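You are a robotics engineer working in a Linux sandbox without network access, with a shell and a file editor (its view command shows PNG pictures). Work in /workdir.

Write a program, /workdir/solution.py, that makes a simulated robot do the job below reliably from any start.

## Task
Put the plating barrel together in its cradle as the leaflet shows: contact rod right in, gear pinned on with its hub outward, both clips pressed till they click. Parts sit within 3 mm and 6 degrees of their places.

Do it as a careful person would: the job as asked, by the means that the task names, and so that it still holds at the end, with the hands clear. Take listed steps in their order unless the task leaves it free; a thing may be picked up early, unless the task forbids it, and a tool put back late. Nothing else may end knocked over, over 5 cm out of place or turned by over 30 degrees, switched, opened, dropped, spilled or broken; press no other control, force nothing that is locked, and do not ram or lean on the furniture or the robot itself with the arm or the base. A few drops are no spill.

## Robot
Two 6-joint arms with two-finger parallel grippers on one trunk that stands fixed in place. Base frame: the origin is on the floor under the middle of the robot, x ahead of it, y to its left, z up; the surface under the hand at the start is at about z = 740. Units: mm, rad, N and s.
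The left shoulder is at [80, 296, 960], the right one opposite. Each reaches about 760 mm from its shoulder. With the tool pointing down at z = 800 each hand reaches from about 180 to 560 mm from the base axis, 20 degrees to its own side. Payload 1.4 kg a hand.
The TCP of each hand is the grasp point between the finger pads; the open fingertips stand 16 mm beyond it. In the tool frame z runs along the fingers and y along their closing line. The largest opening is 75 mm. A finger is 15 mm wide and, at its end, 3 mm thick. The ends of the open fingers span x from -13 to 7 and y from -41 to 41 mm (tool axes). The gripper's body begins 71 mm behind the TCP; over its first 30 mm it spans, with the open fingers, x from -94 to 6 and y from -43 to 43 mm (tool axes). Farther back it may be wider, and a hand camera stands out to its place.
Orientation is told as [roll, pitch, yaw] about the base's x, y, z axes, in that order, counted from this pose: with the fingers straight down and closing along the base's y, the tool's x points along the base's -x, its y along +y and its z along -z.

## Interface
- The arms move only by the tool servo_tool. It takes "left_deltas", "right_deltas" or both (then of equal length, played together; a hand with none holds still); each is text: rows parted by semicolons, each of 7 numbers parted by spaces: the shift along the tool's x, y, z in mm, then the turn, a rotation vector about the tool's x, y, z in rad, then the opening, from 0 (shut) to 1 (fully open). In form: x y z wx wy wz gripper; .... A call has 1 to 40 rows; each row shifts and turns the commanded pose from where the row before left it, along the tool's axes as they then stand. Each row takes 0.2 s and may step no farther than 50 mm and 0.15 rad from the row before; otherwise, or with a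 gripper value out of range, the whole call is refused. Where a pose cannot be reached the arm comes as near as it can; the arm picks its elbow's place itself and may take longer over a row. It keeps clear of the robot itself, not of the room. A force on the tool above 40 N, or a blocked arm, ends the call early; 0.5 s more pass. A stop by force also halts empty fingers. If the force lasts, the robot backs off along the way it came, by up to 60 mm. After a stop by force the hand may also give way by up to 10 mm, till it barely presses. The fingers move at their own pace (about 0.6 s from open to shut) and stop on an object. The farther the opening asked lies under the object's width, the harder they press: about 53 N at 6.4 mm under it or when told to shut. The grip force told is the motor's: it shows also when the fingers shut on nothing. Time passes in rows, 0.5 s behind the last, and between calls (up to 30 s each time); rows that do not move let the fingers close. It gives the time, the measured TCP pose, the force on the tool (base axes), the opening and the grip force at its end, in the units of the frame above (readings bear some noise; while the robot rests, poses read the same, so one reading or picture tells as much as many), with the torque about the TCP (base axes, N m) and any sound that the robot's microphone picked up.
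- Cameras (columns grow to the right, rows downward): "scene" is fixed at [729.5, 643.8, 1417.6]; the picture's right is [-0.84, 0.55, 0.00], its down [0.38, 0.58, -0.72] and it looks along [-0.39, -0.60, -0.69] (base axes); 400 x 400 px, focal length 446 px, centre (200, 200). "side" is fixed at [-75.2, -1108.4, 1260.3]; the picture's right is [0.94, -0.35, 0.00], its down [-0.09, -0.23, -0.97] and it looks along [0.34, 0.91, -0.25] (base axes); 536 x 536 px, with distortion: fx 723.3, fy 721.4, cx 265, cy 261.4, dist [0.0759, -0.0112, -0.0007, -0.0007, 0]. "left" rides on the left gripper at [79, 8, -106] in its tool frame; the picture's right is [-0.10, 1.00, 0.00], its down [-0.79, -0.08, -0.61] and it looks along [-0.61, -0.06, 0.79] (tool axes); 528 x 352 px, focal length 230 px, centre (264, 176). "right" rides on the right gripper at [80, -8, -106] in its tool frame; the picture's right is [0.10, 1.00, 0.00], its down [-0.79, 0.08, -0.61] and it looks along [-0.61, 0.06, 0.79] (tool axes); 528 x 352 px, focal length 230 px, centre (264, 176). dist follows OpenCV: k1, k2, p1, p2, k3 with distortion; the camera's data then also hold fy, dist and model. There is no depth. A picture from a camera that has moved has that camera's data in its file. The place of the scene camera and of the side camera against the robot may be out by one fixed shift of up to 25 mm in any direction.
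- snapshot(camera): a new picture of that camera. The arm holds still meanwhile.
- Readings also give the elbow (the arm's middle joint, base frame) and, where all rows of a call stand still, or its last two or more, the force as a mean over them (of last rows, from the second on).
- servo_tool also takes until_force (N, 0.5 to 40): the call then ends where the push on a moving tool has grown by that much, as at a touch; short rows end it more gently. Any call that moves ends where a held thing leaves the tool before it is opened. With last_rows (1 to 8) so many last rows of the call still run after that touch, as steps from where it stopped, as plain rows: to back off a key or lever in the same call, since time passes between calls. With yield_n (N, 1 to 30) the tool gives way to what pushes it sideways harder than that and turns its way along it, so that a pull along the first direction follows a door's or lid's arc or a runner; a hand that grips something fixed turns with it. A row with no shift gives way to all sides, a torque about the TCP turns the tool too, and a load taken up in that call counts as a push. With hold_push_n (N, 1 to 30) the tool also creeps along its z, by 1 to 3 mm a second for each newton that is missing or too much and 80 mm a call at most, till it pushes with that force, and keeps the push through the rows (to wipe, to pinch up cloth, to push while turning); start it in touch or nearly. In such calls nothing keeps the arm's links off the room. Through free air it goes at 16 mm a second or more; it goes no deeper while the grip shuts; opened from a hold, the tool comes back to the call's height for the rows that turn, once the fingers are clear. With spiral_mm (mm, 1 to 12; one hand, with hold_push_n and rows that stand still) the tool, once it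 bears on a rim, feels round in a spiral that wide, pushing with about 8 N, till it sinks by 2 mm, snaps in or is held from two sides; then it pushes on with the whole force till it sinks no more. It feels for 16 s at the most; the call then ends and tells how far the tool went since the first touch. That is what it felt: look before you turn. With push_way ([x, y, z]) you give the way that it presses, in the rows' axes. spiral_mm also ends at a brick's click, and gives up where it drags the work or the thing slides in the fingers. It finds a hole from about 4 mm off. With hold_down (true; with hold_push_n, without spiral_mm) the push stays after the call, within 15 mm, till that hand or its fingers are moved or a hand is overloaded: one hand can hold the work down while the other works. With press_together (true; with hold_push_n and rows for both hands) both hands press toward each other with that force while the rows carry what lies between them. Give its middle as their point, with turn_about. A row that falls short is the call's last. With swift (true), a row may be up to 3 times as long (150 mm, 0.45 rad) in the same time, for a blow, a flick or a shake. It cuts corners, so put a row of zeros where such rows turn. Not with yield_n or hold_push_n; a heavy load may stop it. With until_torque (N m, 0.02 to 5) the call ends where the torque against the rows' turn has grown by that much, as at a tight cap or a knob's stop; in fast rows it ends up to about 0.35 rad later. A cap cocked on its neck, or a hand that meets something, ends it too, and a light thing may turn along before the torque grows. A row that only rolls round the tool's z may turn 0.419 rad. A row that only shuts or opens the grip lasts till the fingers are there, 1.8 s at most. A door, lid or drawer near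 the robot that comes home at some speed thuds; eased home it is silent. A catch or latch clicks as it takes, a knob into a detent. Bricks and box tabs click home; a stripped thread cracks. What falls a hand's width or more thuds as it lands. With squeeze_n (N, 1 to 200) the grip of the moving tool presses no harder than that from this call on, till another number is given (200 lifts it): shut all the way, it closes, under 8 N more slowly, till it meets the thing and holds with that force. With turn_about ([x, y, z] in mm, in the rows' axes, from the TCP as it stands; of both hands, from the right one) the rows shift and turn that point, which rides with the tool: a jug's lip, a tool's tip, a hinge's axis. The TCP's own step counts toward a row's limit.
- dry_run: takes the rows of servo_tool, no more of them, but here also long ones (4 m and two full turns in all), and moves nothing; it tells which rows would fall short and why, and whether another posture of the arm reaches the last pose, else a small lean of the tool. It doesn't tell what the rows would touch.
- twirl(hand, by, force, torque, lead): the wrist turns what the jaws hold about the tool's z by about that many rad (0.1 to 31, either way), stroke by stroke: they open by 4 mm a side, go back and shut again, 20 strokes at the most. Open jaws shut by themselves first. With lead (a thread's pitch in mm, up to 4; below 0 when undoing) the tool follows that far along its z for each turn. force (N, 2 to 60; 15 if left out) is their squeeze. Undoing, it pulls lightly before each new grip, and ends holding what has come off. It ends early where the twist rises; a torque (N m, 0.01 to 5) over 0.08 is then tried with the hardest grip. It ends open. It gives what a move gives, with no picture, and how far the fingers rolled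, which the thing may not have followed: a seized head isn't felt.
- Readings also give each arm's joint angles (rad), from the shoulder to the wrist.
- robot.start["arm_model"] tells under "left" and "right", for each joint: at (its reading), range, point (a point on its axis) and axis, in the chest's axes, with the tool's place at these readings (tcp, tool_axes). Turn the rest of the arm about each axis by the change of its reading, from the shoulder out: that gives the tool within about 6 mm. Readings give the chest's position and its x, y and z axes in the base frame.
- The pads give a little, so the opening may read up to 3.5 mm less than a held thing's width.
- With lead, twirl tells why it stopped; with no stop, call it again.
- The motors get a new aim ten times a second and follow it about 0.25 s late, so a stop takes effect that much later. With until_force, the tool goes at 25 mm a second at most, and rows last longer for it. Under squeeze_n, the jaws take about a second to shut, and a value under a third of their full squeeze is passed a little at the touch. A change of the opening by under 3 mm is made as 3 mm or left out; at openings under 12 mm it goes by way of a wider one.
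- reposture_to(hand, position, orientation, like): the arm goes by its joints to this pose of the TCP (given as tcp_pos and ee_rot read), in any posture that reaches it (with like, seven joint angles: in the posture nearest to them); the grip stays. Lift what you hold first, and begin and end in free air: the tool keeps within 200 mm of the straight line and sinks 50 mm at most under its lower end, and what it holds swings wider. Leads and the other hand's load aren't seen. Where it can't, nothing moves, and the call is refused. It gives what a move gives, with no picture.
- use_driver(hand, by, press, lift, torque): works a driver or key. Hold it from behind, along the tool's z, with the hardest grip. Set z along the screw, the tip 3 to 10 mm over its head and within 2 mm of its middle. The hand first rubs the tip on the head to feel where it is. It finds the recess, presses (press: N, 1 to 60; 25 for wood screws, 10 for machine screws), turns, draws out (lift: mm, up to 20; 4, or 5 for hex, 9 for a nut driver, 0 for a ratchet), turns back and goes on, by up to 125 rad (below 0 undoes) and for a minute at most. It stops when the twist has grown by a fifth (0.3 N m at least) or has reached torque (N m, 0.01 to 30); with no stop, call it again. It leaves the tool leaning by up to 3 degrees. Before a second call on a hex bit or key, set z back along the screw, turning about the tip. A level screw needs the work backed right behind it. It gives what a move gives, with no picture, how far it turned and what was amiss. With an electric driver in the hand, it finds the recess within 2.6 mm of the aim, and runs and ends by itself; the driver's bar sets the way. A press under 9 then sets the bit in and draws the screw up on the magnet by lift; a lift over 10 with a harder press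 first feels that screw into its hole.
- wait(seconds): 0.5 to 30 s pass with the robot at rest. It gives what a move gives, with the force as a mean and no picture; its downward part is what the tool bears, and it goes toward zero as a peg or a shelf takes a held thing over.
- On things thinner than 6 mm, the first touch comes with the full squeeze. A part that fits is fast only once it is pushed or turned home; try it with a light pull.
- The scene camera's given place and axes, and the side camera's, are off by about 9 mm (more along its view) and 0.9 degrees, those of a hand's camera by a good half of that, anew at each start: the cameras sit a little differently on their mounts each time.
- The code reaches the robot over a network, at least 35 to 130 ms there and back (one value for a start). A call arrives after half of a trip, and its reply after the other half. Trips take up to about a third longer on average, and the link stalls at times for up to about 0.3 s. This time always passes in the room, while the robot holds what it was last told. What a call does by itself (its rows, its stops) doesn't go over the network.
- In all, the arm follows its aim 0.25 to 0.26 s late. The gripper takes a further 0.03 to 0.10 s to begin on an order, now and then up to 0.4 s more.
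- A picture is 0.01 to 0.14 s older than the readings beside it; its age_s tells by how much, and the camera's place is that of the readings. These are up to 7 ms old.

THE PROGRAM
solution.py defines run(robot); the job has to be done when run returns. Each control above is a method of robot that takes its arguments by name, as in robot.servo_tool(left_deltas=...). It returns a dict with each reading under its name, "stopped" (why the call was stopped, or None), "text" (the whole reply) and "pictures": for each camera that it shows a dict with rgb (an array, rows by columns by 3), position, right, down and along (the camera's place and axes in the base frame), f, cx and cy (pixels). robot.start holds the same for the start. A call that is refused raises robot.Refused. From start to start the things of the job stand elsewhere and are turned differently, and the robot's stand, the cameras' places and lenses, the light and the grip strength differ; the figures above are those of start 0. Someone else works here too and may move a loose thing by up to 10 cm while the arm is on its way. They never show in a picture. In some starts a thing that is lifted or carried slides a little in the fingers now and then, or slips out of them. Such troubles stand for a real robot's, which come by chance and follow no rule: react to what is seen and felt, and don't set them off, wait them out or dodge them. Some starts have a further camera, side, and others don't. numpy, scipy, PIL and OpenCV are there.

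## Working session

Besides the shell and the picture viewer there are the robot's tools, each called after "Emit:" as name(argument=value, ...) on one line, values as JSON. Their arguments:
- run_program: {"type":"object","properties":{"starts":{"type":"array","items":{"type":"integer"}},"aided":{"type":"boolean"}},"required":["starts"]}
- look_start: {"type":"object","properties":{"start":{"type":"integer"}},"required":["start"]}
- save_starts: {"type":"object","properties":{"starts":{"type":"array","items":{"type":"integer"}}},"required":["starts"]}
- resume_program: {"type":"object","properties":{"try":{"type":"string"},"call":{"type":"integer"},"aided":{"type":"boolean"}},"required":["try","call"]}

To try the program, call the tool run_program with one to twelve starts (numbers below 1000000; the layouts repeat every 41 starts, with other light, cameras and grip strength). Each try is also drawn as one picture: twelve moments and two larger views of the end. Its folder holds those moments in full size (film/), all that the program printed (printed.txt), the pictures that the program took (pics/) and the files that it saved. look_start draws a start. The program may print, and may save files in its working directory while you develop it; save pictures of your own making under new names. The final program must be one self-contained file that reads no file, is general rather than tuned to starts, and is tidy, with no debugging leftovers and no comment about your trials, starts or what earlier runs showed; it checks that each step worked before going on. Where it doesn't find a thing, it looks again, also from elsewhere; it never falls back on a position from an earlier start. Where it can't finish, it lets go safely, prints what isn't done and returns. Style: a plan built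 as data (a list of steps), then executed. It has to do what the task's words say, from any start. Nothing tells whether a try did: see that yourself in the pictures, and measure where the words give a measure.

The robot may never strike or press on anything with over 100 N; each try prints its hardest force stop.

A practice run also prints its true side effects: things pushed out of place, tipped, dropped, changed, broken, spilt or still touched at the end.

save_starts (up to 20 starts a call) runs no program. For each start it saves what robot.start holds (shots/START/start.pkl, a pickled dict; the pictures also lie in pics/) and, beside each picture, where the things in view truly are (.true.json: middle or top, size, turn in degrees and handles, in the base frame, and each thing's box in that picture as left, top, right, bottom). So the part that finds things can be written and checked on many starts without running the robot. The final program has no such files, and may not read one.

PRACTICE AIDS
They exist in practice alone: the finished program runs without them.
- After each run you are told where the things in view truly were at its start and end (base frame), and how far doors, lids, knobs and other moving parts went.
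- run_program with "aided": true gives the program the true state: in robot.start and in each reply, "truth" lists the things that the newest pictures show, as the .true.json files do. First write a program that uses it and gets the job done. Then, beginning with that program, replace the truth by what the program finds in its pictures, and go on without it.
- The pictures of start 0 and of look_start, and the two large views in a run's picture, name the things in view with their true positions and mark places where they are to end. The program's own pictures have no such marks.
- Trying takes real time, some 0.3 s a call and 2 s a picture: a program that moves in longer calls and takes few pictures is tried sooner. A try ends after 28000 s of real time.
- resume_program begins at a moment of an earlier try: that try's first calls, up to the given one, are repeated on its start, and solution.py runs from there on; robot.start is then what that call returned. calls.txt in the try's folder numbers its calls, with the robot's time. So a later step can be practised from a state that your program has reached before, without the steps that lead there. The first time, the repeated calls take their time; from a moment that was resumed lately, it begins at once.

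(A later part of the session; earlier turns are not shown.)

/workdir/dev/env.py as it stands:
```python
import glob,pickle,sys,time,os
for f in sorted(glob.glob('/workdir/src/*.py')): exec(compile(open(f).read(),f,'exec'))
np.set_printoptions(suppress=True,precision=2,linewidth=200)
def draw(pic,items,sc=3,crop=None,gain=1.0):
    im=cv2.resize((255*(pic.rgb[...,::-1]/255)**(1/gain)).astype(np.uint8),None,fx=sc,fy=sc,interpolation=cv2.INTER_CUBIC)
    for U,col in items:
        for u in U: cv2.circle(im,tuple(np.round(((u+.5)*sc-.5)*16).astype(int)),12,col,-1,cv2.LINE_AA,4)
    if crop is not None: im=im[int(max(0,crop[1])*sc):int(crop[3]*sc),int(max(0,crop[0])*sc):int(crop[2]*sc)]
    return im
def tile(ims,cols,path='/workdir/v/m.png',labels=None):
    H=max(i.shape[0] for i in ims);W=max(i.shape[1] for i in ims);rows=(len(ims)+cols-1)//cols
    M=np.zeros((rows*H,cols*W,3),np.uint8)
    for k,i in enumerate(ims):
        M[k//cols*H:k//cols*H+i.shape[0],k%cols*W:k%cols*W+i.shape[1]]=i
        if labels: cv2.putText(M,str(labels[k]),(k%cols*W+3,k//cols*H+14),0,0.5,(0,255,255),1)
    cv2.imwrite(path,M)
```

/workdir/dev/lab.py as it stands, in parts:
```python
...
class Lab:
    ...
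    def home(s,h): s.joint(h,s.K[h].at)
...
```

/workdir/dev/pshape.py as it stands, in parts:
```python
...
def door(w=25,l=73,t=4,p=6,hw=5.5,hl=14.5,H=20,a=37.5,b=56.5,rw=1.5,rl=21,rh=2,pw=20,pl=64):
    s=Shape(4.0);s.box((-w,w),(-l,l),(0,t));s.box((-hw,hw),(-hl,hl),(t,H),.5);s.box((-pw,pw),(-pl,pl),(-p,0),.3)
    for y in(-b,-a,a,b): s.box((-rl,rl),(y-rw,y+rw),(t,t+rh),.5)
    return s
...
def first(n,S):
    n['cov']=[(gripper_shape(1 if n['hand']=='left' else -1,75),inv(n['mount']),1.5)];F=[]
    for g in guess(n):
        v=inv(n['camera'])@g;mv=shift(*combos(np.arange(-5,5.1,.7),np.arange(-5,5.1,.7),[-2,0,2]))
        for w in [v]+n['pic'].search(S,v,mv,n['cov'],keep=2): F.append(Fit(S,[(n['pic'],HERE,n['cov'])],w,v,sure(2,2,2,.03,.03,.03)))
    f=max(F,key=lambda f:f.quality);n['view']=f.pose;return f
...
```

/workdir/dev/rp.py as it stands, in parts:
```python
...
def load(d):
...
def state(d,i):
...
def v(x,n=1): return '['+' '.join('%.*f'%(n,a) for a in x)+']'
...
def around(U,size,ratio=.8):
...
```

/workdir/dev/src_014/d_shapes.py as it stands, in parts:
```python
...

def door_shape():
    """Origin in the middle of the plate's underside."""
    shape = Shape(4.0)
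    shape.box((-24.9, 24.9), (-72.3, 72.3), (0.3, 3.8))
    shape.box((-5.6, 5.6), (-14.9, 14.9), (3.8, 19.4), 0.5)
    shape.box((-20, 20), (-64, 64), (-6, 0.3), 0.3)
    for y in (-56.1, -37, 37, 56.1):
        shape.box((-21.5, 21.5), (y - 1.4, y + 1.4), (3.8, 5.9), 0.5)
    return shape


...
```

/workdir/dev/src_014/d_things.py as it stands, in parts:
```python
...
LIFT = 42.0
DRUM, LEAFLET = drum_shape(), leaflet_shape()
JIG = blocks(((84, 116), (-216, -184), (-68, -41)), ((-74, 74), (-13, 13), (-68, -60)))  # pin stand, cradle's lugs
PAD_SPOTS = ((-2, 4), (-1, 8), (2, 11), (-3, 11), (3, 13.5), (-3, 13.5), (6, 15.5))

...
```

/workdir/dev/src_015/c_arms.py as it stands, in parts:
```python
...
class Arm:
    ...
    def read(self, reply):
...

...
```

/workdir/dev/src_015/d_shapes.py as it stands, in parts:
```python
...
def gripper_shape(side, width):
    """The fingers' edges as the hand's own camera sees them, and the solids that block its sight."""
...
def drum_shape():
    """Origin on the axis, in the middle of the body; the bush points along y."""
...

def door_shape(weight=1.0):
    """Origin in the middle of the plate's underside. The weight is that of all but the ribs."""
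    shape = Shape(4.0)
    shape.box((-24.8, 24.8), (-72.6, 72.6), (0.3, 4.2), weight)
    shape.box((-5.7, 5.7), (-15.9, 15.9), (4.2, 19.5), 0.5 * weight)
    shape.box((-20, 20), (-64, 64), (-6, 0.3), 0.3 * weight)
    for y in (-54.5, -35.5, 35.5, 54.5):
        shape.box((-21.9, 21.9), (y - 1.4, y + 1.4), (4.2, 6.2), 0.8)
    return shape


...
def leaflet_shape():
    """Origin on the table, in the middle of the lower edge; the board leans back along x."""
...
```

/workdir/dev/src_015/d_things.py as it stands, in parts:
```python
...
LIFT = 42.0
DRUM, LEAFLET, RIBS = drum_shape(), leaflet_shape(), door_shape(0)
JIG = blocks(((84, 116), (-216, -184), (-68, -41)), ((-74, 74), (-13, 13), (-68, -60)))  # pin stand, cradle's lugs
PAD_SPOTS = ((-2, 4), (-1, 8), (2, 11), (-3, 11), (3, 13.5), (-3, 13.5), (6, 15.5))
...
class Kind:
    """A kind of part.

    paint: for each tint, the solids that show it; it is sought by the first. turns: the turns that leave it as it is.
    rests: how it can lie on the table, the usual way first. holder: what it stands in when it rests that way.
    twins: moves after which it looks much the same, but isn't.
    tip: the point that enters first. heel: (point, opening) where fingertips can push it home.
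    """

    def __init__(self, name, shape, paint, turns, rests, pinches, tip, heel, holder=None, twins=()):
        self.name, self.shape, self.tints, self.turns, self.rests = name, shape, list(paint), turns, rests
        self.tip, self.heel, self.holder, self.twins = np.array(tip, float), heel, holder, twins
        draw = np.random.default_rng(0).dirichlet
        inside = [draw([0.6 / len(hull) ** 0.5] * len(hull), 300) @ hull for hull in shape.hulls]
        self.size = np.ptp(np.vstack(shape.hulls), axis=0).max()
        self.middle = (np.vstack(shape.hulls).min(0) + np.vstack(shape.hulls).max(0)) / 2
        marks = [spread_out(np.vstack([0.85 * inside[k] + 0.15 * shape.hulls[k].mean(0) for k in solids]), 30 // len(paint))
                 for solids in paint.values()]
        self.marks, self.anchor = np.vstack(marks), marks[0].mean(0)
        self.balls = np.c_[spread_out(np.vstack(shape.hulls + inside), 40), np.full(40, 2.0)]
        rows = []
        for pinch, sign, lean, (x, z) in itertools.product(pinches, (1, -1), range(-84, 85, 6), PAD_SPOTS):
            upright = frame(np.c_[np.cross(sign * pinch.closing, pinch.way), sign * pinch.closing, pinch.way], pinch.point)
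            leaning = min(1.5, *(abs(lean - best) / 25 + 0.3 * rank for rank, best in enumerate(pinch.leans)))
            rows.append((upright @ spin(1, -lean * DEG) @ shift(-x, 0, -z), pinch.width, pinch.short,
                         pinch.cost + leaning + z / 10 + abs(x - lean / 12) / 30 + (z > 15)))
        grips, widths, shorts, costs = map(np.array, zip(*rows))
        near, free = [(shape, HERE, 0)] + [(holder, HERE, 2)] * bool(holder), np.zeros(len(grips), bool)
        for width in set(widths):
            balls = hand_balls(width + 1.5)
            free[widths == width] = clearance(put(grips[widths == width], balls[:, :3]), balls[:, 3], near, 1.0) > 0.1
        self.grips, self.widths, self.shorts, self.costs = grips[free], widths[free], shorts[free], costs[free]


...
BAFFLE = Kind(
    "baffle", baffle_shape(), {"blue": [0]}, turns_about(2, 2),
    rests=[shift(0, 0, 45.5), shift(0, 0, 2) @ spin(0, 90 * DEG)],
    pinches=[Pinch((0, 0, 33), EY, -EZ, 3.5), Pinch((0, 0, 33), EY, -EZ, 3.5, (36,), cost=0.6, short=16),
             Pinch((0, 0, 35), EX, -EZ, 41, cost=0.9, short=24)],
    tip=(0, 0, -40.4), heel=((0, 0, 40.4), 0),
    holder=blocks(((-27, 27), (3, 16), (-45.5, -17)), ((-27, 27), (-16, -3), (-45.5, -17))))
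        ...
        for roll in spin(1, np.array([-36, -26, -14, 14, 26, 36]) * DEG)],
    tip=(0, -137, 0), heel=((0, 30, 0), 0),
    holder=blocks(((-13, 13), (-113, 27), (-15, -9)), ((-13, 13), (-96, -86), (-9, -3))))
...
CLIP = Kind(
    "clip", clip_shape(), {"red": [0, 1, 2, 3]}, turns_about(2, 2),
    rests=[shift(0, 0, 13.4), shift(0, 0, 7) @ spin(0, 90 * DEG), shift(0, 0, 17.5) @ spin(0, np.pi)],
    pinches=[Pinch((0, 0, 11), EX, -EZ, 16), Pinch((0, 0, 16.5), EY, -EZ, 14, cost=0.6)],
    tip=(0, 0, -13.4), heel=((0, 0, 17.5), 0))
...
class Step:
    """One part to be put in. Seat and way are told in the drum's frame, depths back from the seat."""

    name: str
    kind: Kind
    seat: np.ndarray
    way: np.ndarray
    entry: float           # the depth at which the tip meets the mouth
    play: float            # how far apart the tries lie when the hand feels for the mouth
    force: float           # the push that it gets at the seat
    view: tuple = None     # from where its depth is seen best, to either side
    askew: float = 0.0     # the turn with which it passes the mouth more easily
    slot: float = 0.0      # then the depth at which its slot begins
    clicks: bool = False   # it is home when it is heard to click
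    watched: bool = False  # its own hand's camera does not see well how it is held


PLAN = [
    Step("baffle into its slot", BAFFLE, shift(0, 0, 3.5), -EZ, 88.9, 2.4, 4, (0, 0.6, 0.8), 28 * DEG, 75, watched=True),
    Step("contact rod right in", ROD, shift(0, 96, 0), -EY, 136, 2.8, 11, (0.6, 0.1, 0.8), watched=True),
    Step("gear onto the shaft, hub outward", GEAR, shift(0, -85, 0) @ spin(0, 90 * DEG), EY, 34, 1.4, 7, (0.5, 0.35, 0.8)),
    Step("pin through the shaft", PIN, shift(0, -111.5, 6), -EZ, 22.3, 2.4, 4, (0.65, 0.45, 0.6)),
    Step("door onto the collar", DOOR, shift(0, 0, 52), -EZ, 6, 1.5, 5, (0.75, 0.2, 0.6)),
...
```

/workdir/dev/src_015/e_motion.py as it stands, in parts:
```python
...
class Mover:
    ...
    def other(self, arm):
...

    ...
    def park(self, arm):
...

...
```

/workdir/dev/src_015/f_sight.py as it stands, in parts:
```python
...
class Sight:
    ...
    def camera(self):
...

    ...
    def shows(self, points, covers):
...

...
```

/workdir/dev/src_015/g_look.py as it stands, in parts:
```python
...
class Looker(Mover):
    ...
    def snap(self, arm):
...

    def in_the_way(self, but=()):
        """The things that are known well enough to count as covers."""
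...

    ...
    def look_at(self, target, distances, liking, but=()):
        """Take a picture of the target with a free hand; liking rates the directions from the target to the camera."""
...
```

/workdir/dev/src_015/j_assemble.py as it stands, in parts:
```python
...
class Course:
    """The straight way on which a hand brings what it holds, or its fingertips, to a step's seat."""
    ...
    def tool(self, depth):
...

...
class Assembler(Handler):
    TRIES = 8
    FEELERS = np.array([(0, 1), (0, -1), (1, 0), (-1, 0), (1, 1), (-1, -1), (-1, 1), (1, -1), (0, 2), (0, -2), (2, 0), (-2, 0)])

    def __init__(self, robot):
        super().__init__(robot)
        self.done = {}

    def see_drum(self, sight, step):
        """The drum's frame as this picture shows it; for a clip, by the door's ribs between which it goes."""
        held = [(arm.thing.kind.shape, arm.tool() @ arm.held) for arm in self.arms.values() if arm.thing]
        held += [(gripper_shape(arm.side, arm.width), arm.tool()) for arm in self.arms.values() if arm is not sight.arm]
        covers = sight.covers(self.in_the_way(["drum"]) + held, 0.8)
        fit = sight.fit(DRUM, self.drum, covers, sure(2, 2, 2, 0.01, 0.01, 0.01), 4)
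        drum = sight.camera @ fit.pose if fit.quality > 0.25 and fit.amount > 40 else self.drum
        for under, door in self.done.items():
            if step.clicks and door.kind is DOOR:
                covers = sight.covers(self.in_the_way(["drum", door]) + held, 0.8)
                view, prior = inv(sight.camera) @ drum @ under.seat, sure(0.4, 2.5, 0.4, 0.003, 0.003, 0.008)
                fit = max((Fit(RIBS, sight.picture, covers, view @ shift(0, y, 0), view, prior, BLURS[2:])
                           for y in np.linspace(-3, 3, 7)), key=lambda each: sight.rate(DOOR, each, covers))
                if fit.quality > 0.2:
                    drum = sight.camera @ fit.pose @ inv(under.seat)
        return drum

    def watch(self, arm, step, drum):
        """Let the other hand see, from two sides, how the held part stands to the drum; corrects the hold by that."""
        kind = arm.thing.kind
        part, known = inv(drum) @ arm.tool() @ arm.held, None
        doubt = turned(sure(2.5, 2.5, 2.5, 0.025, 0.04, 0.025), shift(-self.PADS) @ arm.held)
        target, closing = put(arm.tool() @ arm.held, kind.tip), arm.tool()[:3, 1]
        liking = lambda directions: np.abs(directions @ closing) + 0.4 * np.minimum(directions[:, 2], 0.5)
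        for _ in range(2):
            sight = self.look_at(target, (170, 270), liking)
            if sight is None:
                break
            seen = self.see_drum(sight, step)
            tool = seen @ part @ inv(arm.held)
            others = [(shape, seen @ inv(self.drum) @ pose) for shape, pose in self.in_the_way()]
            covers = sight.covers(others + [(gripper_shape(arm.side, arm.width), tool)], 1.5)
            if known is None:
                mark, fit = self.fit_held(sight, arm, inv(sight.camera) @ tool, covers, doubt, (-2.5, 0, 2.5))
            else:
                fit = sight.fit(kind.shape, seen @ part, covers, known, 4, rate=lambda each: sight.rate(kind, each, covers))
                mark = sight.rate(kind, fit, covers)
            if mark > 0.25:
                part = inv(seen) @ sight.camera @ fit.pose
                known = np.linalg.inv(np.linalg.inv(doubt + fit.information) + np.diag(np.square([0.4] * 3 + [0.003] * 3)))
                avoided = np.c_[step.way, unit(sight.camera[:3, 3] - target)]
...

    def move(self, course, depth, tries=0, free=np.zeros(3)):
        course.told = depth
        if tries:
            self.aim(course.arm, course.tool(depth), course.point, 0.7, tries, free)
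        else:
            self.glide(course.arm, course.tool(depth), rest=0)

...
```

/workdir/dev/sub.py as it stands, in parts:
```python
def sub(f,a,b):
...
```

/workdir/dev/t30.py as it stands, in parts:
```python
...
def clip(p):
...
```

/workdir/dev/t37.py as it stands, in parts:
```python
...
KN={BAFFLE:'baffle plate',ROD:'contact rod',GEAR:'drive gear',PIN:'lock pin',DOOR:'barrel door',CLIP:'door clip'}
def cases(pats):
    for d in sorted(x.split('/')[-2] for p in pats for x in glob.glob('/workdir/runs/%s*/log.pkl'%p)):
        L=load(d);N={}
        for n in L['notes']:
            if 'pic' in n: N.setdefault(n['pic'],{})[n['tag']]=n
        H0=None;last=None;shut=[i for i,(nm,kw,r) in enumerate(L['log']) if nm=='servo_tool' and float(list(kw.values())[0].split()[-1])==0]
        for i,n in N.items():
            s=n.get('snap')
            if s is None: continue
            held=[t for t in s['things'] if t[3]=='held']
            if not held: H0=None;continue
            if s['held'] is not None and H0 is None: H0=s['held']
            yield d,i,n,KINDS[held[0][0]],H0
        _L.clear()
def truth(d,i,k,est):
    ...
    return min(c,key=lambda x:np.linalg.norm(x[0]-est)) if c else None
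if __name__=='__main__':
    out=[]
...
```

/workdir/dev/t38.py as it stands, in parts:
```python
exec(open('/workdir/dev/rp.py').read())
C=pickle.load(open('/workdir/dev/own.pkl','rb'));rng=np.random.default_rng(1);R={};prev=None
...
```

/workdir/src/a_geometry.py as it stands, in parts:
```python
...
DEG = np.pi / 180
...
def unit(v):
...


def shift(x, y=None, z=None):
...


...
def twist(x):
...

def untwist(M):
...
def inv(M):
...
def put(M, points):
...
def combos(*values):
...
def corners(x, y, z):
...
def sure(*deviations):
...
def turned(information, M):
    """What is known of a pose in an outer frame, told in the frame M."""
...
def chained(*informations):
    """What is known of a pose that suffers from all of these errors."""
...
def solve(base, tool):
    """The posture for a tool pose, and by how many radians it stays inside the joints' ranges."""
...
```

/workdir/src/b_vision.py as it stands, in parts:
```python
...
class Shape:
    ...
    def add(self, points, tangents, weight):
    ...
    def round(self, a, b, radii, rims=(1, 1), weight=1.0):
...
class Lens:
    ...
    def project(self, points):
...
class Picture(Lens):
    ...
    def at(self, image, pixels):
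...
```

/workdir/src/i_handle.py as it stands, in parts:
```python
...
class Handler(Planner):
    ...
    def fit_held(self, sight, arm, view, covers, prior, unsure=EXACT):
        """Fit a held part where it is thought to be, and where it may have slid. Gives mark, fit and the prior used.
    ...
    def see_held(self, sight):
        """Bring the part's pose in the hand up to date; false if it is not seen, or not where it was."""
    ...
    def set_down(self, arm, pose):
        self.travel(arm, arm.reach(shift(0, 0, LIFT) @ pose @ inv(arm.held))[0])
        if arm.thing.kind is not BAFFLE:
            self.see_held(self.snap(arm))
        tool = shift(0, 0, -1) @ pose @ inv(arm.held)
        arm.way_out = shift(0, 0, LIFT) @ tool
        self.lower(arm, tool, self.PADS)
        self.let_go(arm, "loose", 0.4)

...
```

```bash
cd /workdir; cat > /tmp/e3.py <<'EOF'
exec(open('/workdir/dev/sub.py').read())
s=open('/workdir/src/j_assemble.py').read()
a=s.index('    def see_drum(');b=s.index('    def move(')
s=s[:a]+'''    def see_drum(self, sight, step):
        """The drum's frame as this picture shows it, and what is known of that."""
        held = [(arm.thing.kind.shape, arm.tool() @ arm.held) for arm in self.arms.values() if arm.thing]
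        held += [(gripper_shape(arm.side, arm.width), arm.tool()) for arm in self.arms.values() if arm is not sight.arm]
        covers = sight.covers(self.in_the_way(["drum"]) + held, 0.8)
        drum, known = self.drum, sure(2, 2, 2, 0.01, 0.01, 0.01)
        for reach, prior in ((4, known), (12, known / 6)):
            fit = sight.fit(DRUM, self.drum, covers, prior, reach)
            if fit.quality > 0.25 + reach / 200 and fit.amount > 7 * reach:
                drum, known = sight.camera @ fit.pose, prior + chained(fit.information, self.GRAIN)
                break
        return self.by_ribs(sight, step, drum, held) if step.clicks else drum, known

    def by_ribs(self, sight, step, drum, held):
        """Shift the drum's frame till a clip's seat lies midway between the red ribs of the door."""
        shifts = np.arange(-5, 5.1, 0.2)
        points = put(drum @ shift(0, 0, 52), RIBS)
        seen = sight.shows(points, sight.covers(held, 2.5) + sight.covers(self.in_the_way(["drum"]), -1.3)[1:])
        weights = np.where(RIBS[seen, 1] * step.seat[1, 3] > 0, 1, 0.2)
        if weights.sum() < 8:
            return drum
        tried = points[seen] + shifts[:, None, None] * drum[:3, 1]
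        redness = sight.picture.at(sight.picture.chroma[..., 0], sight.picture.project(put(inv(sight.camera), tried))) @ weights
        peak = np.maximum(0, redness - 0.7 * redness.max() - 0.3 * redness.min())
        self.dbg = redness / weights.sum(), weights.sum()
        return drum @ shift(0, shifts @ peak / peak.sum(), 0) if np.ptp(redness) > 0.1 * weights.sum() else drum

    def watch(self, course):
        """Let the other hand see, from two sides, how the held part stands to the drum; corrects both by that."""
        arm, step, kind = course.arm, course.step, course.arm.thing.kind
        part = first = inv(course.drum) @ arm.tool() @ arm.held
        hold, frame_known = self.hold(arm, 2.5, 0.035), turned(course.known, part)
        known = chained(hold, frame_known)
        target, closing = put(arm.tool() @ arm.held, kind.tip), arm.tool()[:3, 1]
        liking = lambda directions: np.abs(directions @ closing) + 0.4 * np.minimum(directions[:, 2], 0.5)
        for _ in range(2):
            sight = self.look_at(target, (170, 270), liking)
            if sight is None:
                break
            drum, unsure = self.see_drum(sight, step)
            view, unsure = inv(sight.camera) @ drum @ part, turned(unsure, part)
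            others = [(shape, drum @ inv(self.drum) @ pose) for shape, pose in self.in_the_way()]
            covers = sight.covers(others + [(gripper_shape(arm.side, arm.width), drum @ part @ inv(arm.held))], 1.5)
            mark, fit, prior = self.fit_held(sight, arm, view, covers, known, unsure)
            if mark > 0.25:
                if prior is not known:
                    hold = self.hold(arm, 5, 0.15)
                part = part @ twist(np.linalg.solve(prior, chained(prior, unsure) @ untwist(inv(view) @ fit.pose)))
                known = prior + chained(fit.information, unsure, self.GRAIN)
                avoided = np.c_[step.way, unit(sight.camera[:3, 3] - target)]
                liking = lambda directions: -((directions @ avoided) ** 2) @ (0.5, 1)
        arm.held = arm.held @ twist(np.linalg.solve(hold, chained(hold, frame_known) @ untwist(inv(first) @ part)))
        course.drum = arm.tool() @ arm.held @ inv(part)
        self.park(self.other(arm))

    def measure(self, course):
        """Bring the hold and the drum's pose up to date with the hand's own camera; false if that leaves doubt."""
        sight, thing = self.snap(course.arm), course.arm.thing
        steady = thing and thing.kind.plain and self.see_held(sight)
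        course.drum, course.known = self.see_drum(sight, course.step)
        mouth = shift(put(course.seat, course.tip) - course.step.entry * course.step.way)
        spread = np.linalg.inv(turned(course.known, mouth))[:3, :3]
        return steady and np.trace(spread) - course.step.way @ spread @ course.step.way < 1.3 ** 2

'''+s[b:]
s=s.replace('''    askew: float = 0.0
    aside''','''    known: np.ndarray = None  # and what is known of that
    askew: float = 0.0
    aside''')
s=s.replace('''    TRIES = 8
''','''    TRIES = 8
    GRAIN = sure(0.3, 0.3, 0.3, 0.003, 0.003, 0.003)    # no picture tells a pose more finely
''')
open('/workdir/src/j_assemble.py','w').write(s)
sub('src/d_shapes.py','''def door_shape(weight=1.0):
    """Origin in the middle of the plate's underside. The weight is that of all but the ribs."""''','''def door_shape():
    """Origin in the middle of the plate's underside."""''')
sub('src/d_shapes.py','(0.3, 4.2), weight)','(0.3, 4.2))')
sub('src/d_shapes.py','0.5 * weight)','0.5)')
sub('src/d_shapes.py','0.3 * weight)','0.3)')
sub('src/d_things.py','DRUM, LEAFLET, RIBS = drum_shape(), leaflet_shape(), door_shape(0)\n','''DRUM, LEAFLET = drum_shape(), leaflet_shape()
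RIBS = corners(range(-20, 21, 2), np.add.outer((-54.5, -35.5, 35.5, 54.5), (-0.7, 0.7)).ravel(), [5.4])    # on the door
''')
sub('src/d_things.py','''    tip: the point that enters first. heel: (point, opening) where fingertips can push it home.
''','''    tip: the point that enters first. heel: (point, opening) where fingertips can push it home.
    plain: whether the camera of the hand that holds it sees well how it is held.
''')
sub('src/d_things.py','holder=None, twins=()):','holder=None, twins=(), plain=True):')
sub('src/d_things.py','self.tip, self.heel, self.holder, self.twins = np.array(tip, float), heel, holder, twins','self.tip, self.heel, self.holder, self.twins, self.plain = np.array(tip, float), heel, holder, twins, plain')
sub('src/d_things.py','heel=((0, 0, 40.4), 0),','heel=((0, 0, 40.4), 0), plain=False,')
sub('src/d_things.py','heel=((0, 30, 0), 0),','heel=((0, 30, 0), 0), plain=False,')
sub('src/d_things.py',"    watched: bool = False  # its own hand's camera does not see well how it is held\n",'')
sub('src/d_things.py',', watched=True','')
sub('src/i_handle.py','if arm.thing.kind is not BAFFLE:','if arm.thing.kind.plain:')
EOF
python /tmp/e3.py; cat > dev/t39.py <<'EOF'
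# replays measure and watch on logged pictures; errors of the part's middle against truth
exec(open('/workdir/dev/t37.py').read().split("if __name__")[0])
R={};RB=[]
for d,grp in itertools.groupby(cases(sys.argv[1:]),key=lambda c:c[0]):
  C=list(grp)
  for j,(_,i,n,k,H0) in enumerate(C):
    if n['snap']['held'] is None or 'drum' not in n: continue
    W=[]
    for c in C[j+1:j+3]:
        if 'watch' not in c[2]: break
        W.append(c[1])
    A,g=state(d,i);a=g.arm;step=min([s for s in PLAN if s.kind is k],key=lambda s:np.linalg.norm(np.cross(put(inv(A.drum),a.tool()[:3,3])-s.seat[:3,3],s.way)))
    if not W and not k.plain: continue
    if k.plain: a.held=H0
    c=Course(a,step,step.seat,k.tip,A.drum);A.snap=lambda arm:g;A.dbg=None;ok=A.measure(c)
    def err():
        P=inv(c.drum)@a.tool()@a.held;est=put(P,k.middle);t=truth(d,i,k,est);return est-t[0] if t else np.full(3,np.nan)
    if step.clicks and 'door' in n and len(A.dbg)==2 and np.ndim(A.dbg[1])==0: RB.append((d,i,(inv(g.camera@n['door']['view'])@c.drum@PLAN[4].seat@shift(0,step.seat[1,3],5))[1,3]-step.seat[1,3],np.ptp(A.dbg[0]),A.dbg[1]))
    e0=err();e1=None
    if W:
        S=[state(d,w)[1] for w in W];A.park=lambda arm:None
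        for s in S: s.arm=A.arms[s.arm.hand]
        it=iter(S);A.look_at=lambda *x:next(it,None);P0=inv(c.drum)@a.tool()@a.held;A.watch(c);e1=err();P1=inv(c.drum)@a.tool()@a.held
        if '-v' in sys.argv: print(d,i,k.name,'own',v(e0),'watched',v(e1),'tip',v(put(P1,k.tip)-put(P0,k.tip)),'turn',v(untwist(P1@inv(P0))[3:]/DEG))
        R.setdefault((k.name,'watched'),[]).append((d,i,e1,True))
    R.setdefault((k.name,'own'),[]).append((d,i,e0,ok))
for key,r in R.items():
    r=[x for x in r if np.isfinite(x[2][0])];E=np.array([x[2] for x in r]);print(key,len(r),'ok',sum(bool(x[3]) for x in r),'median',v(np.median(E,0)),'sd',v(E.std(0)))
    print('    ','; '.join('%s:%d%s%s'%(x[0][1:3]+x[0][9:],x[1],v(x[2],0),'' if x[3] else '?') for x in r if np.abs(x[2]-np.median(E,0)).max()>2.2)[:700])
if RB:
    x=np.array([r[2:] for r in RB]);print('ribs',len(x),'median',v(np.median(x,0),2),'mad %.2f'%(1.48*np.median(np.abs(x[:,0]-np.median(x[:,0])))),'min',v(x.min(0),2),[(r[0][1:3]+r[0][9:],r[1],round(r[2],1)) for r in RB if abs(r[2])>.8])
EOF
sed -i 's/^def cases(pats):/def cases(pats):\n    pats=[p for p in pats if p[0]!="-"]/' dev/t37.py; export OMP_NUM_THREADS=1; time python dev/t39.py 014 015 -v
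```

```text
014_start26 55 baffle own [0.3 -0.2 0.4] watched [0.3 -0.8 1.1] tip [0.1 -0.9 0.7] turn [-0.4 -0.2 -0.3]
014_start26 161 contact rod own [-0.5 -3.4 -1.1] watched [2.3 -1.2 0.3] tip [2.9 2.2 1.5] turn [-0.1 -0.0 0.1]
014_start35 69 baffle own [1.1 -0.9 -0.2] watched [0.3 -0.5 -0.5] tip [-0.7 0.1 -0.3] turn [-0.5 -0.1 -0.2]
014_start35 178 contact rod own [0.6 -3.5 -0.0] watched [1.6 -0.7 -0.3] tip [0.4 2.8 -1.2] turn [0.6 0.1 -0.4]
014_start35 485 clip own [1.6 -1.1 -0.5] watched [0.4 -1.0 -0.2] tip [-2.0 0.0 0.3] turn [-0.1 3.1 0.1]
014_start35 600 clip own [0.9 -0.7 -0.5] watched [-0.1 -0.7 0.4] tip [-2.0 0.1 0.9] turn [0.2 3.6 0.0]
014_start35 855 clip own [0.8 -1.7 -1.4] watched [0.3 -2.1 -0.4] tip [-0.6 -0.3 1.1] turn [0.0 0.4 -0.1]
014_start8 53 baffle own [-1.2 0.3 -0.1] watched [-0.7 -0.4 -0.5] tip [0.6 -0.7 -0.4] turn [-0.1 -0.2 -0.2]
014_start8 235 contact rod own [0.6 -2.1 0.6] watched [0.7 -0.0 -0.1] tip [0.0 2.1 -1.3] turn [0.4 0.0 -0.0]
014_start9 64 baffle own [-4.7 -3.4 3.1] watched [0.6 0.1 1.5] tip [4.9 3.8 -1.6] turn [0.4 0.4 0.2]
014_start9 132 contact rod own [-1.9 -2.9 1.5] watched [-0.2 -1.2 1.0] tip [1.8 1.7 0.9] turn [-1.0 -0.3 0.1]
015_start1 54 baffle own [0.2 0.2 0.6] watched [-0.1 0.1 1.5] tip [-0.1 -0.0 0.9] turn [0.1 -0.2 -0.5]
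015_start1 242 baffle own [1.7 -0.3 0.3] watched [1.4 -0.2 0.1] tip [-0.4 -0.1 -0.3] turn [-0.3 0.1 -0.1]
015_start1 303 contact rod own [1.9 -0.8 1.0] watched [1.4 -0.5 0.8] tip [-0.2 0.4 0.8] turn [-0.7 0.3 0.2]
015_start14 58 baffle own [-0.0 -0.6 0.7] watched [0.3 -0.4 0.3] tip [0.1 0.2 -0.3] turn [-0.0 0.2 -0.0]
015_start14 118 contact rod own [-0.6 -4.8 -0.7] watched [-0.1 -2.0 -1.0] tip [0.7 2.9 -2.3] turn [1.3 0.0 0.2]
015_start2 72 baffle own [3.0 1.1 -0.9] watched [1.5 0.2 0.1] tip [-1.1 -0.5 1.0] turn [0.6 -0.6 0.3]
015_start2 132 contact rod own [-1.1 -2.4 -1.5] watched [-1.2 -0.6 -0.1] tip [1.0 1.7 1.1] turn [0.3 0.2 0.8]
015_start2 298 pin own [-0.2 1.4 -0.1] watched [-0.7 1.3 -1.8] tip [-0.4 -0.1 -1.7] turn [-0.1 -0.0 -0.0]
015_start2 478 clip own [0.5 0.2 -0.9] watched [1.5 -0.4 -0.6] tip [0.9 -0.5 0.2] turn [0.1 0.4 -0.0]
015_start22 63 baffle own [3.8 2.5 -0.3] watched [0.4 0.7 1.0] tip [-3.3 -1.9 1.3] turn [-0.2 -0.1 0.4]
015_start22 287 baffle own [nan nan nan] watched [nan nan nan] tip [4.7 2.2 -3.8] turn [0.4 -1.5 -0.1]
015_start22 477 baffle own [nan nan nan] watched [nan nan nan] tip [1.6 1.3 -1.2] turn [0.6 -0.5 -0.3]
015_start3 54 baffle own [1.0 -0.9 0.7] watched [0.6 -0.9 1.2] tip [-0.5 -0.1 0.5] turn [-0.2 0.2 -0.0]
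015_start3 138 contact rod own [0.7 -1.3 -0.2] watched [-0.9 0.7 -0.0] tip [-0.6 2.0 0.3] turn [-0.1 -0.2 0.7]
015_start5 56 baffle own [0.4 -0.2 0.2] watched [0.6 0.1 -0.3] tip [0.3 0.3 -0.6] turn [0.1 -0.2 -0.1]
015_start5 129 contact rod own [-0.7 -1.0 -0.8] watched [0.3 1.1 -1.0] tip [1.4 2.1 -0.1] turn [-0.1 0.1 0.2]
015_start5 373 clip own [nan nan nan] watched [nan nan nan] tip [-7.9 -0.3 0.5] turn [-0.2 1.2 0.6]
015_start5 440 clip own [-0.4 1.0 -1.0] watched [-0.8 1.0 -0.1] tip [-0.5 -0.1 0.8] turn [-0.2 0.2 0.2]
015_start9 62 baffle own [-0.8 -1.4 -0.4] watched [0.7 0.2 1.9] tip [1.4 1.9 2.2] turn [0.4 0.1 0.0]
015_start9 126 contact rod own [-0.2 -1.5 -0.4] watched [2.5 -0.2 -1.5] tip [3.6 1.3 -2.7] turn [1.1 0.1 0.6]
('baffle', 'watched') 12 ok 12 median [0.5 -0.1 0.7] sd [0.6 0.4 0.8]
     
('baffle', 'own') 12 ok 0 median [0.4 -0.3 0.3] sd [2.1 1.3 0.9]
     149:64[-5 -3 3]?; 152:72[3 1 -1]?; 1522:63[4 2 -0]?
('contact rod', 'watched') 10 ok 10 median [0.5 -0.5 -0.1] sd [1.2 0.9 0.7]
     
('contact rod', 'own') 10 ok 0 median [-0.4 -2.2 -0.3] sd [1.0 1.2 0.9]
     151:303[2 -1 1]?; 1514:118[-1 -5 -1]?
('gear', 'own') 20 ok 14 median [0.1 -0.5 0.3] sd [0.5 0.5 0.4]
     
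('pin', 'own') 19 ok 19 median [0.1 -0.1 -0.9] sd [0.5 0.6 6.0]
     148:378[1 -1 -20]; 148:382[0 -1 -20]
('door', 'own') 20 ok 18 median [-0.1 0.5 -0.1] sd [0.6 1.3 0.6]
     1435:371[1 3 0]; 155:276[-0 5 -0]
('clip', 'own') 63 ok 52 median [0.2 0.4 -0.4] sd [0.5 1.7 0.7]
     148:505[-0 -2 -2]; 148:509[1 -2 -2]; 1514:388[0 -3 -1]; 153:387[1 3 -0]; 155:325[-1 5 -1]; 155:329[0 5 -1]; 155:356[-0 5 -1]; 155:503[1 -2 0]?; 159:360[-0 -2 -0]; 159:427[0 3 0]
('clip', 'watched') 5 ok 5 median [0.3 -0.7 -0.2] sd [0.8 1.0 0.3]
     
('pin', 'watched') 1 ok 1 median [-0.7 1.3 -1.8] sd [0.0 0.0 0.0]
     
ribs 63 median [-0.41 0.73 36.80] mad 1.43 min [-3.13 0.34 15.00] [('1426', 412, np.float64(-1.3)), ('1426', 415, np.float64(-1.2)), ('1426', 451, np.float64(0.9)), ('1435', 791, np.float64(1.1)), ('148', 458, np.float64(-1.4)), ('148', 462, np.float64(-1.4)), ('151', 510, np.float64(-2.2)), ('1514', 374, np.float64(1.1)), ('1514', 388, np.float64(2.2)), ('152', 373, np.float64(-2.9)), ('152', 377, np.float64(-2.1)), ('152', 391, np.float64(-2.1)), ('152', 427, np.float64(-3.0)), ('152', 444, np.float64(-2.2)), ('152', 462, np.float64(-2.1)), ('152', 494, np.float64(-2.2)), ('152', 511, np.float64(-2.1)), ('152', 560, np.float64(2.4)), ('153', 374, np.float64(-1.5)), ('153', 377, np.float64(-2.4)), ('153', 387, np.float64(-2.2)), ('155', 325, np.float64(-1.8)), ('155', 329, np.float64(-2.0)), ('155', 356, np.float64(-3.1)), ('155', 373, np.float64(1.2)), ('155', 546, np.float64(1.8)), ('159', 335, np.float64(1.1)), ('159', 360, np.float64(1.7)), ('159', 416, np.float64(-1.5)), ('159', 419, np.float64(-1.2)), ('159', 427, np.float64(-2.2))]
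real	1m21.259s
user	1m20.519s
sys	0m0.595s
```

```bash
cd /workdir; cat > dev/t40.py <<'EOF'
exec(open('/workdir/dev/rp.py').read())
ims=[];lab=[]
for d,i in eval(sys.argv[1]):
    A,g=state(d,i);a=g.arm;step=min(PLAN[5:],key=lambda s:np.linalg.norm(put(inv(A.drum),a.tool()[:3,3])-s.seat[:3,3]))
    D,_=A.see_drum(g,step);n=[n for n in load(d)['notes'] if n.get('pic')==i and n['tag']=='door'][0]
    held=[(a.thing.kind.shape,a.tool()@a.held)];P=put(D@shift(0,0,52),RIBS);seen=g.shows(P,g.covers(held,2.5)+g.covers(A.in_the_way(['drum']),-1.3)[1:])
    U=g.picture.project(put(inv(g.camera),P[seen]));c=around(np.vstack([U,n['px']]),200,.8)
    ims+=[draw(g.picture,[],3.7,c,1.2),draw(g.picture,[(U,(0,255,0)),(n['px'],(255,255,0))],3.7,c,1.2)];lab+=['%s %d'%(d,i),''];print(v(A.dbg[0][::2],2))
tile(ims,2,labels=lab)
EOF
python dev/t40.py "[('015_start3',377),('015_start9',427),('015_start14',388)]"
```

```text
[0.92 0.87 0.84 0.82 0.84 0.85 0.87 0.88 0.89 0.90 0.89 0.81 0.68 0.54 0.42 0.33 0.25 0.20 0.16 0.13 0.11 0.09 0.09 0.08 0.07 0.07]
[1.17 1.11 0.99 0.90 0.84 0.88 0.97 1.04 1.05 1.06 1.03 0.94 0.76 0.61 0.50 0.41 0.35 0.30 0.26 0.22 0.18 0.15 0.14 0.12 0.11 0.10]
[0.50 0.49 0.49 0.49 0.50 0.50 0.50 0.53 0.57 0.60 0.63 0.70 0.82 0.93 0.98 0.98 0.93 0.86 0.83 0.82 0.80 0.76 0.74 0.75 0.76 0.78]
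```

View /workdir/v/m.png

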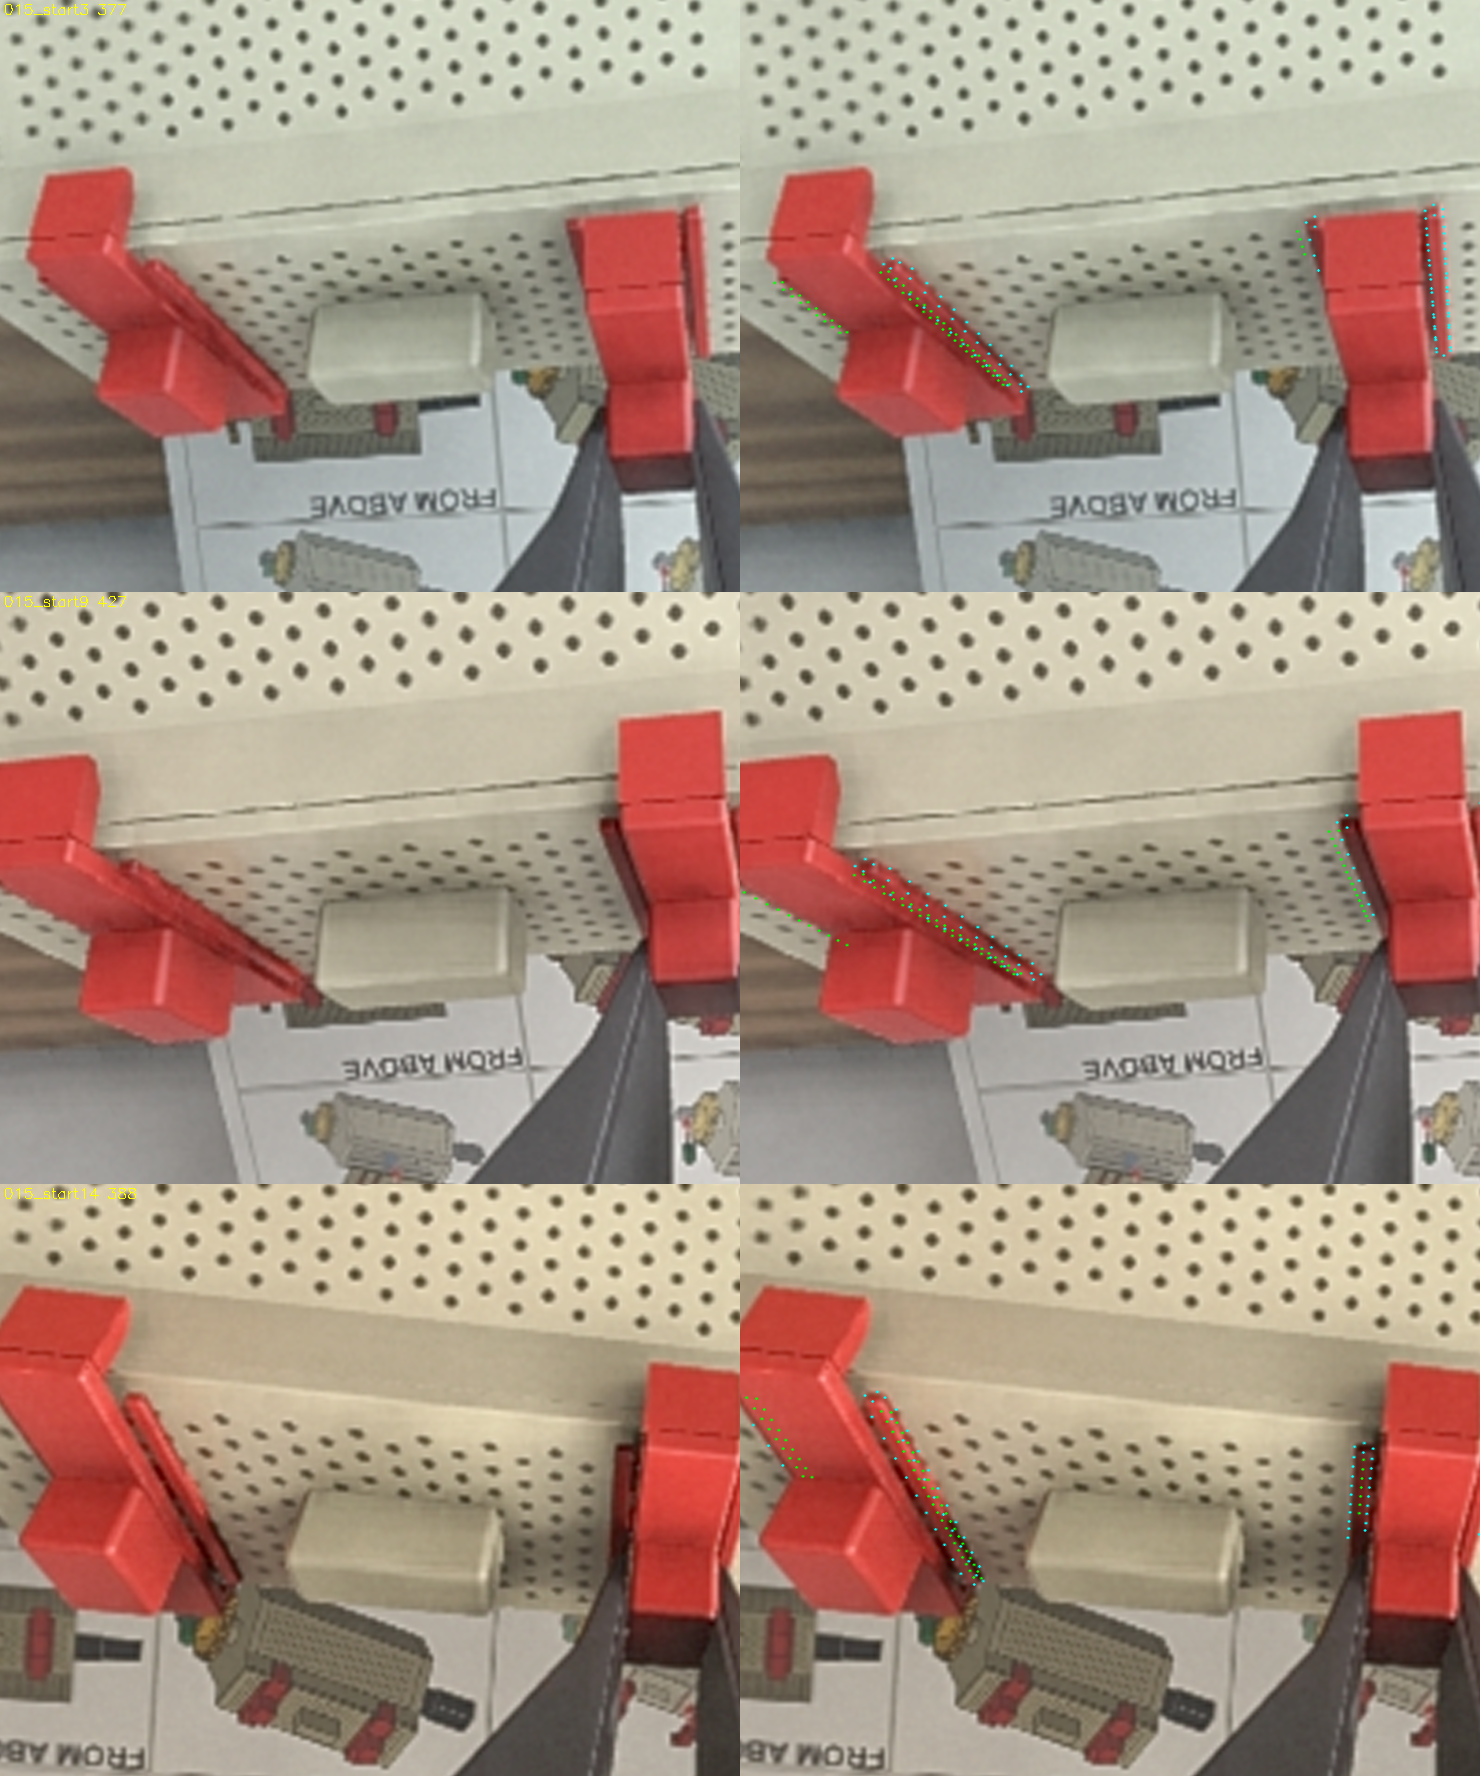

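```bash
cd /workdir; cat > /tmp/e4.py <<'EOF'
exec(open('/workdir/dev/sub.py').read())
s=open('/workdir/src/j_assemble.py').read()
a=s.index('    def by_ribs(');b=s.index('    def watch(')
s=s[:a]+'''    def by_ribs(self, sight, step, drum, held):
        """Shift the drum's frame till a clip's seat lies between the door's ribs, seen by where their red ends."""
        x, y, side = combos(np.arange(-20, 21, 2), RIBS, (-1, 1))
        facing = side * (put(inv(drum), sight.camera[:3, 3])[1] - y) > 0
        edges, outward = put(drum, np.c_[x, y + 1.4 * side, 58.2 - 2 * facing]), np.outer(side, drum[:3, 1])
        clips = [(CLIP.shape, drum @ inv(self.drum) @ thing.pose) for done, thing in self.done.items() if done.clicks]
        weights = sight.shows(edges + outward, sight.covers(held + clips, 1.2)) * np.where(y * step.seat[1, 3] > 0, 1, 0.15)
        shifts = np.arange(-5, 5.1, 0.2)

        def redness(out):
            points = put(inv(sight.camera), edges + out * outward + shifts[:, None, None] * drum[:3, 1])
            return sight.picture.at(sight.picture.chroma[..., 0], sight.picture.project(points)).clip(max=0.7) @ weights

        fall = (redness(-0.9) - redness(0.9)) / max(weights.sum(), 12)
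        peak = np.maximum(0, fall - 0.6 * fall.max())
        self.dbg = fall, weights.sum()
        return drum @ shift(0, shifts @ peak / peak.sum(), 0) if fall.max() > 0.08 else drum

'''+s[b:]
open('/workdir/src/j_assemble.py','w').write(s)
s=open('/workdir/src/d_things.py').read()
a=s.index('RIBS = ');b=s.index('JIG =')
open('/workdir/src/d_things.py','w').write(s[:a]+s[b:])
sub('src/d_shapes.py','def door_shape():','RIBS = (-54.5, -35.5, 35.5, 54.5)\n\n\ndef door_shape():')
sub('src/d_shapes.py','for y in (-54.5, -35.5, 35.5, 54.5):','for y in RIBS:')
EOF
python /tmp/e4.py; sed -i "s/if not W and not k.plain: continue/if not W and not k.plain or '-c' in sys.argv and k is not CLIP: continue/; s/round(r\[2\],1))/float(round(r[2],1)),float(round(r[3],2)))/" dev/t39.py; export OMP_NUM_THREADS=1; time python dev/t39.py 014 015 -c
```

```text
('clip', 'own') 63 ok 52 median [0.2 -0.0 -0.4] sd [0.5 1.3 0.7]
     1426:455[-0 3 0]; 148:505[-0 -3 -2]; 148:509[1 -3 -2]; 155:356[-0 4 -1]; 155:546[0 -2 0]?
('clip', 'watched') 5 ok 5 median [0.2 -0.9 -0.4] sd [0.7 0.9 0.3]
     
ribs 64 median [0.20 0.57 43.60] mad 0.32 min [-3.10 0.23 22.35] [('1435', 957, 0.9, 0.57), ('151', 510, -2.0, 0.46), ('152', 373, -2.2, 0.7), ('152', 377, -2.2, 0.83), ('152', 391, -2.0, 0.82), ('152', 427, -2.3, 0.58), ('152', 444, -2.3, 0.58), ('152', 462, -2.1, 0.79), ('152', 494, -2.4, 0.6), ('152', 511, -2.1, 0.79), ('152', 560, 1.9, 0.43), ('155', 325, 5.0, 0.3), ('155', 329, 3.3, 0.23), ('155', 356, -2.3, 0.41), ('155', 373, -3.1, 0.26), ('155', 503, 1.6, 0.55), ('155', 546, 2.5, 0.48)]
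real	0m38.756s
user	0m38.195s
sys	0m0.523s
```

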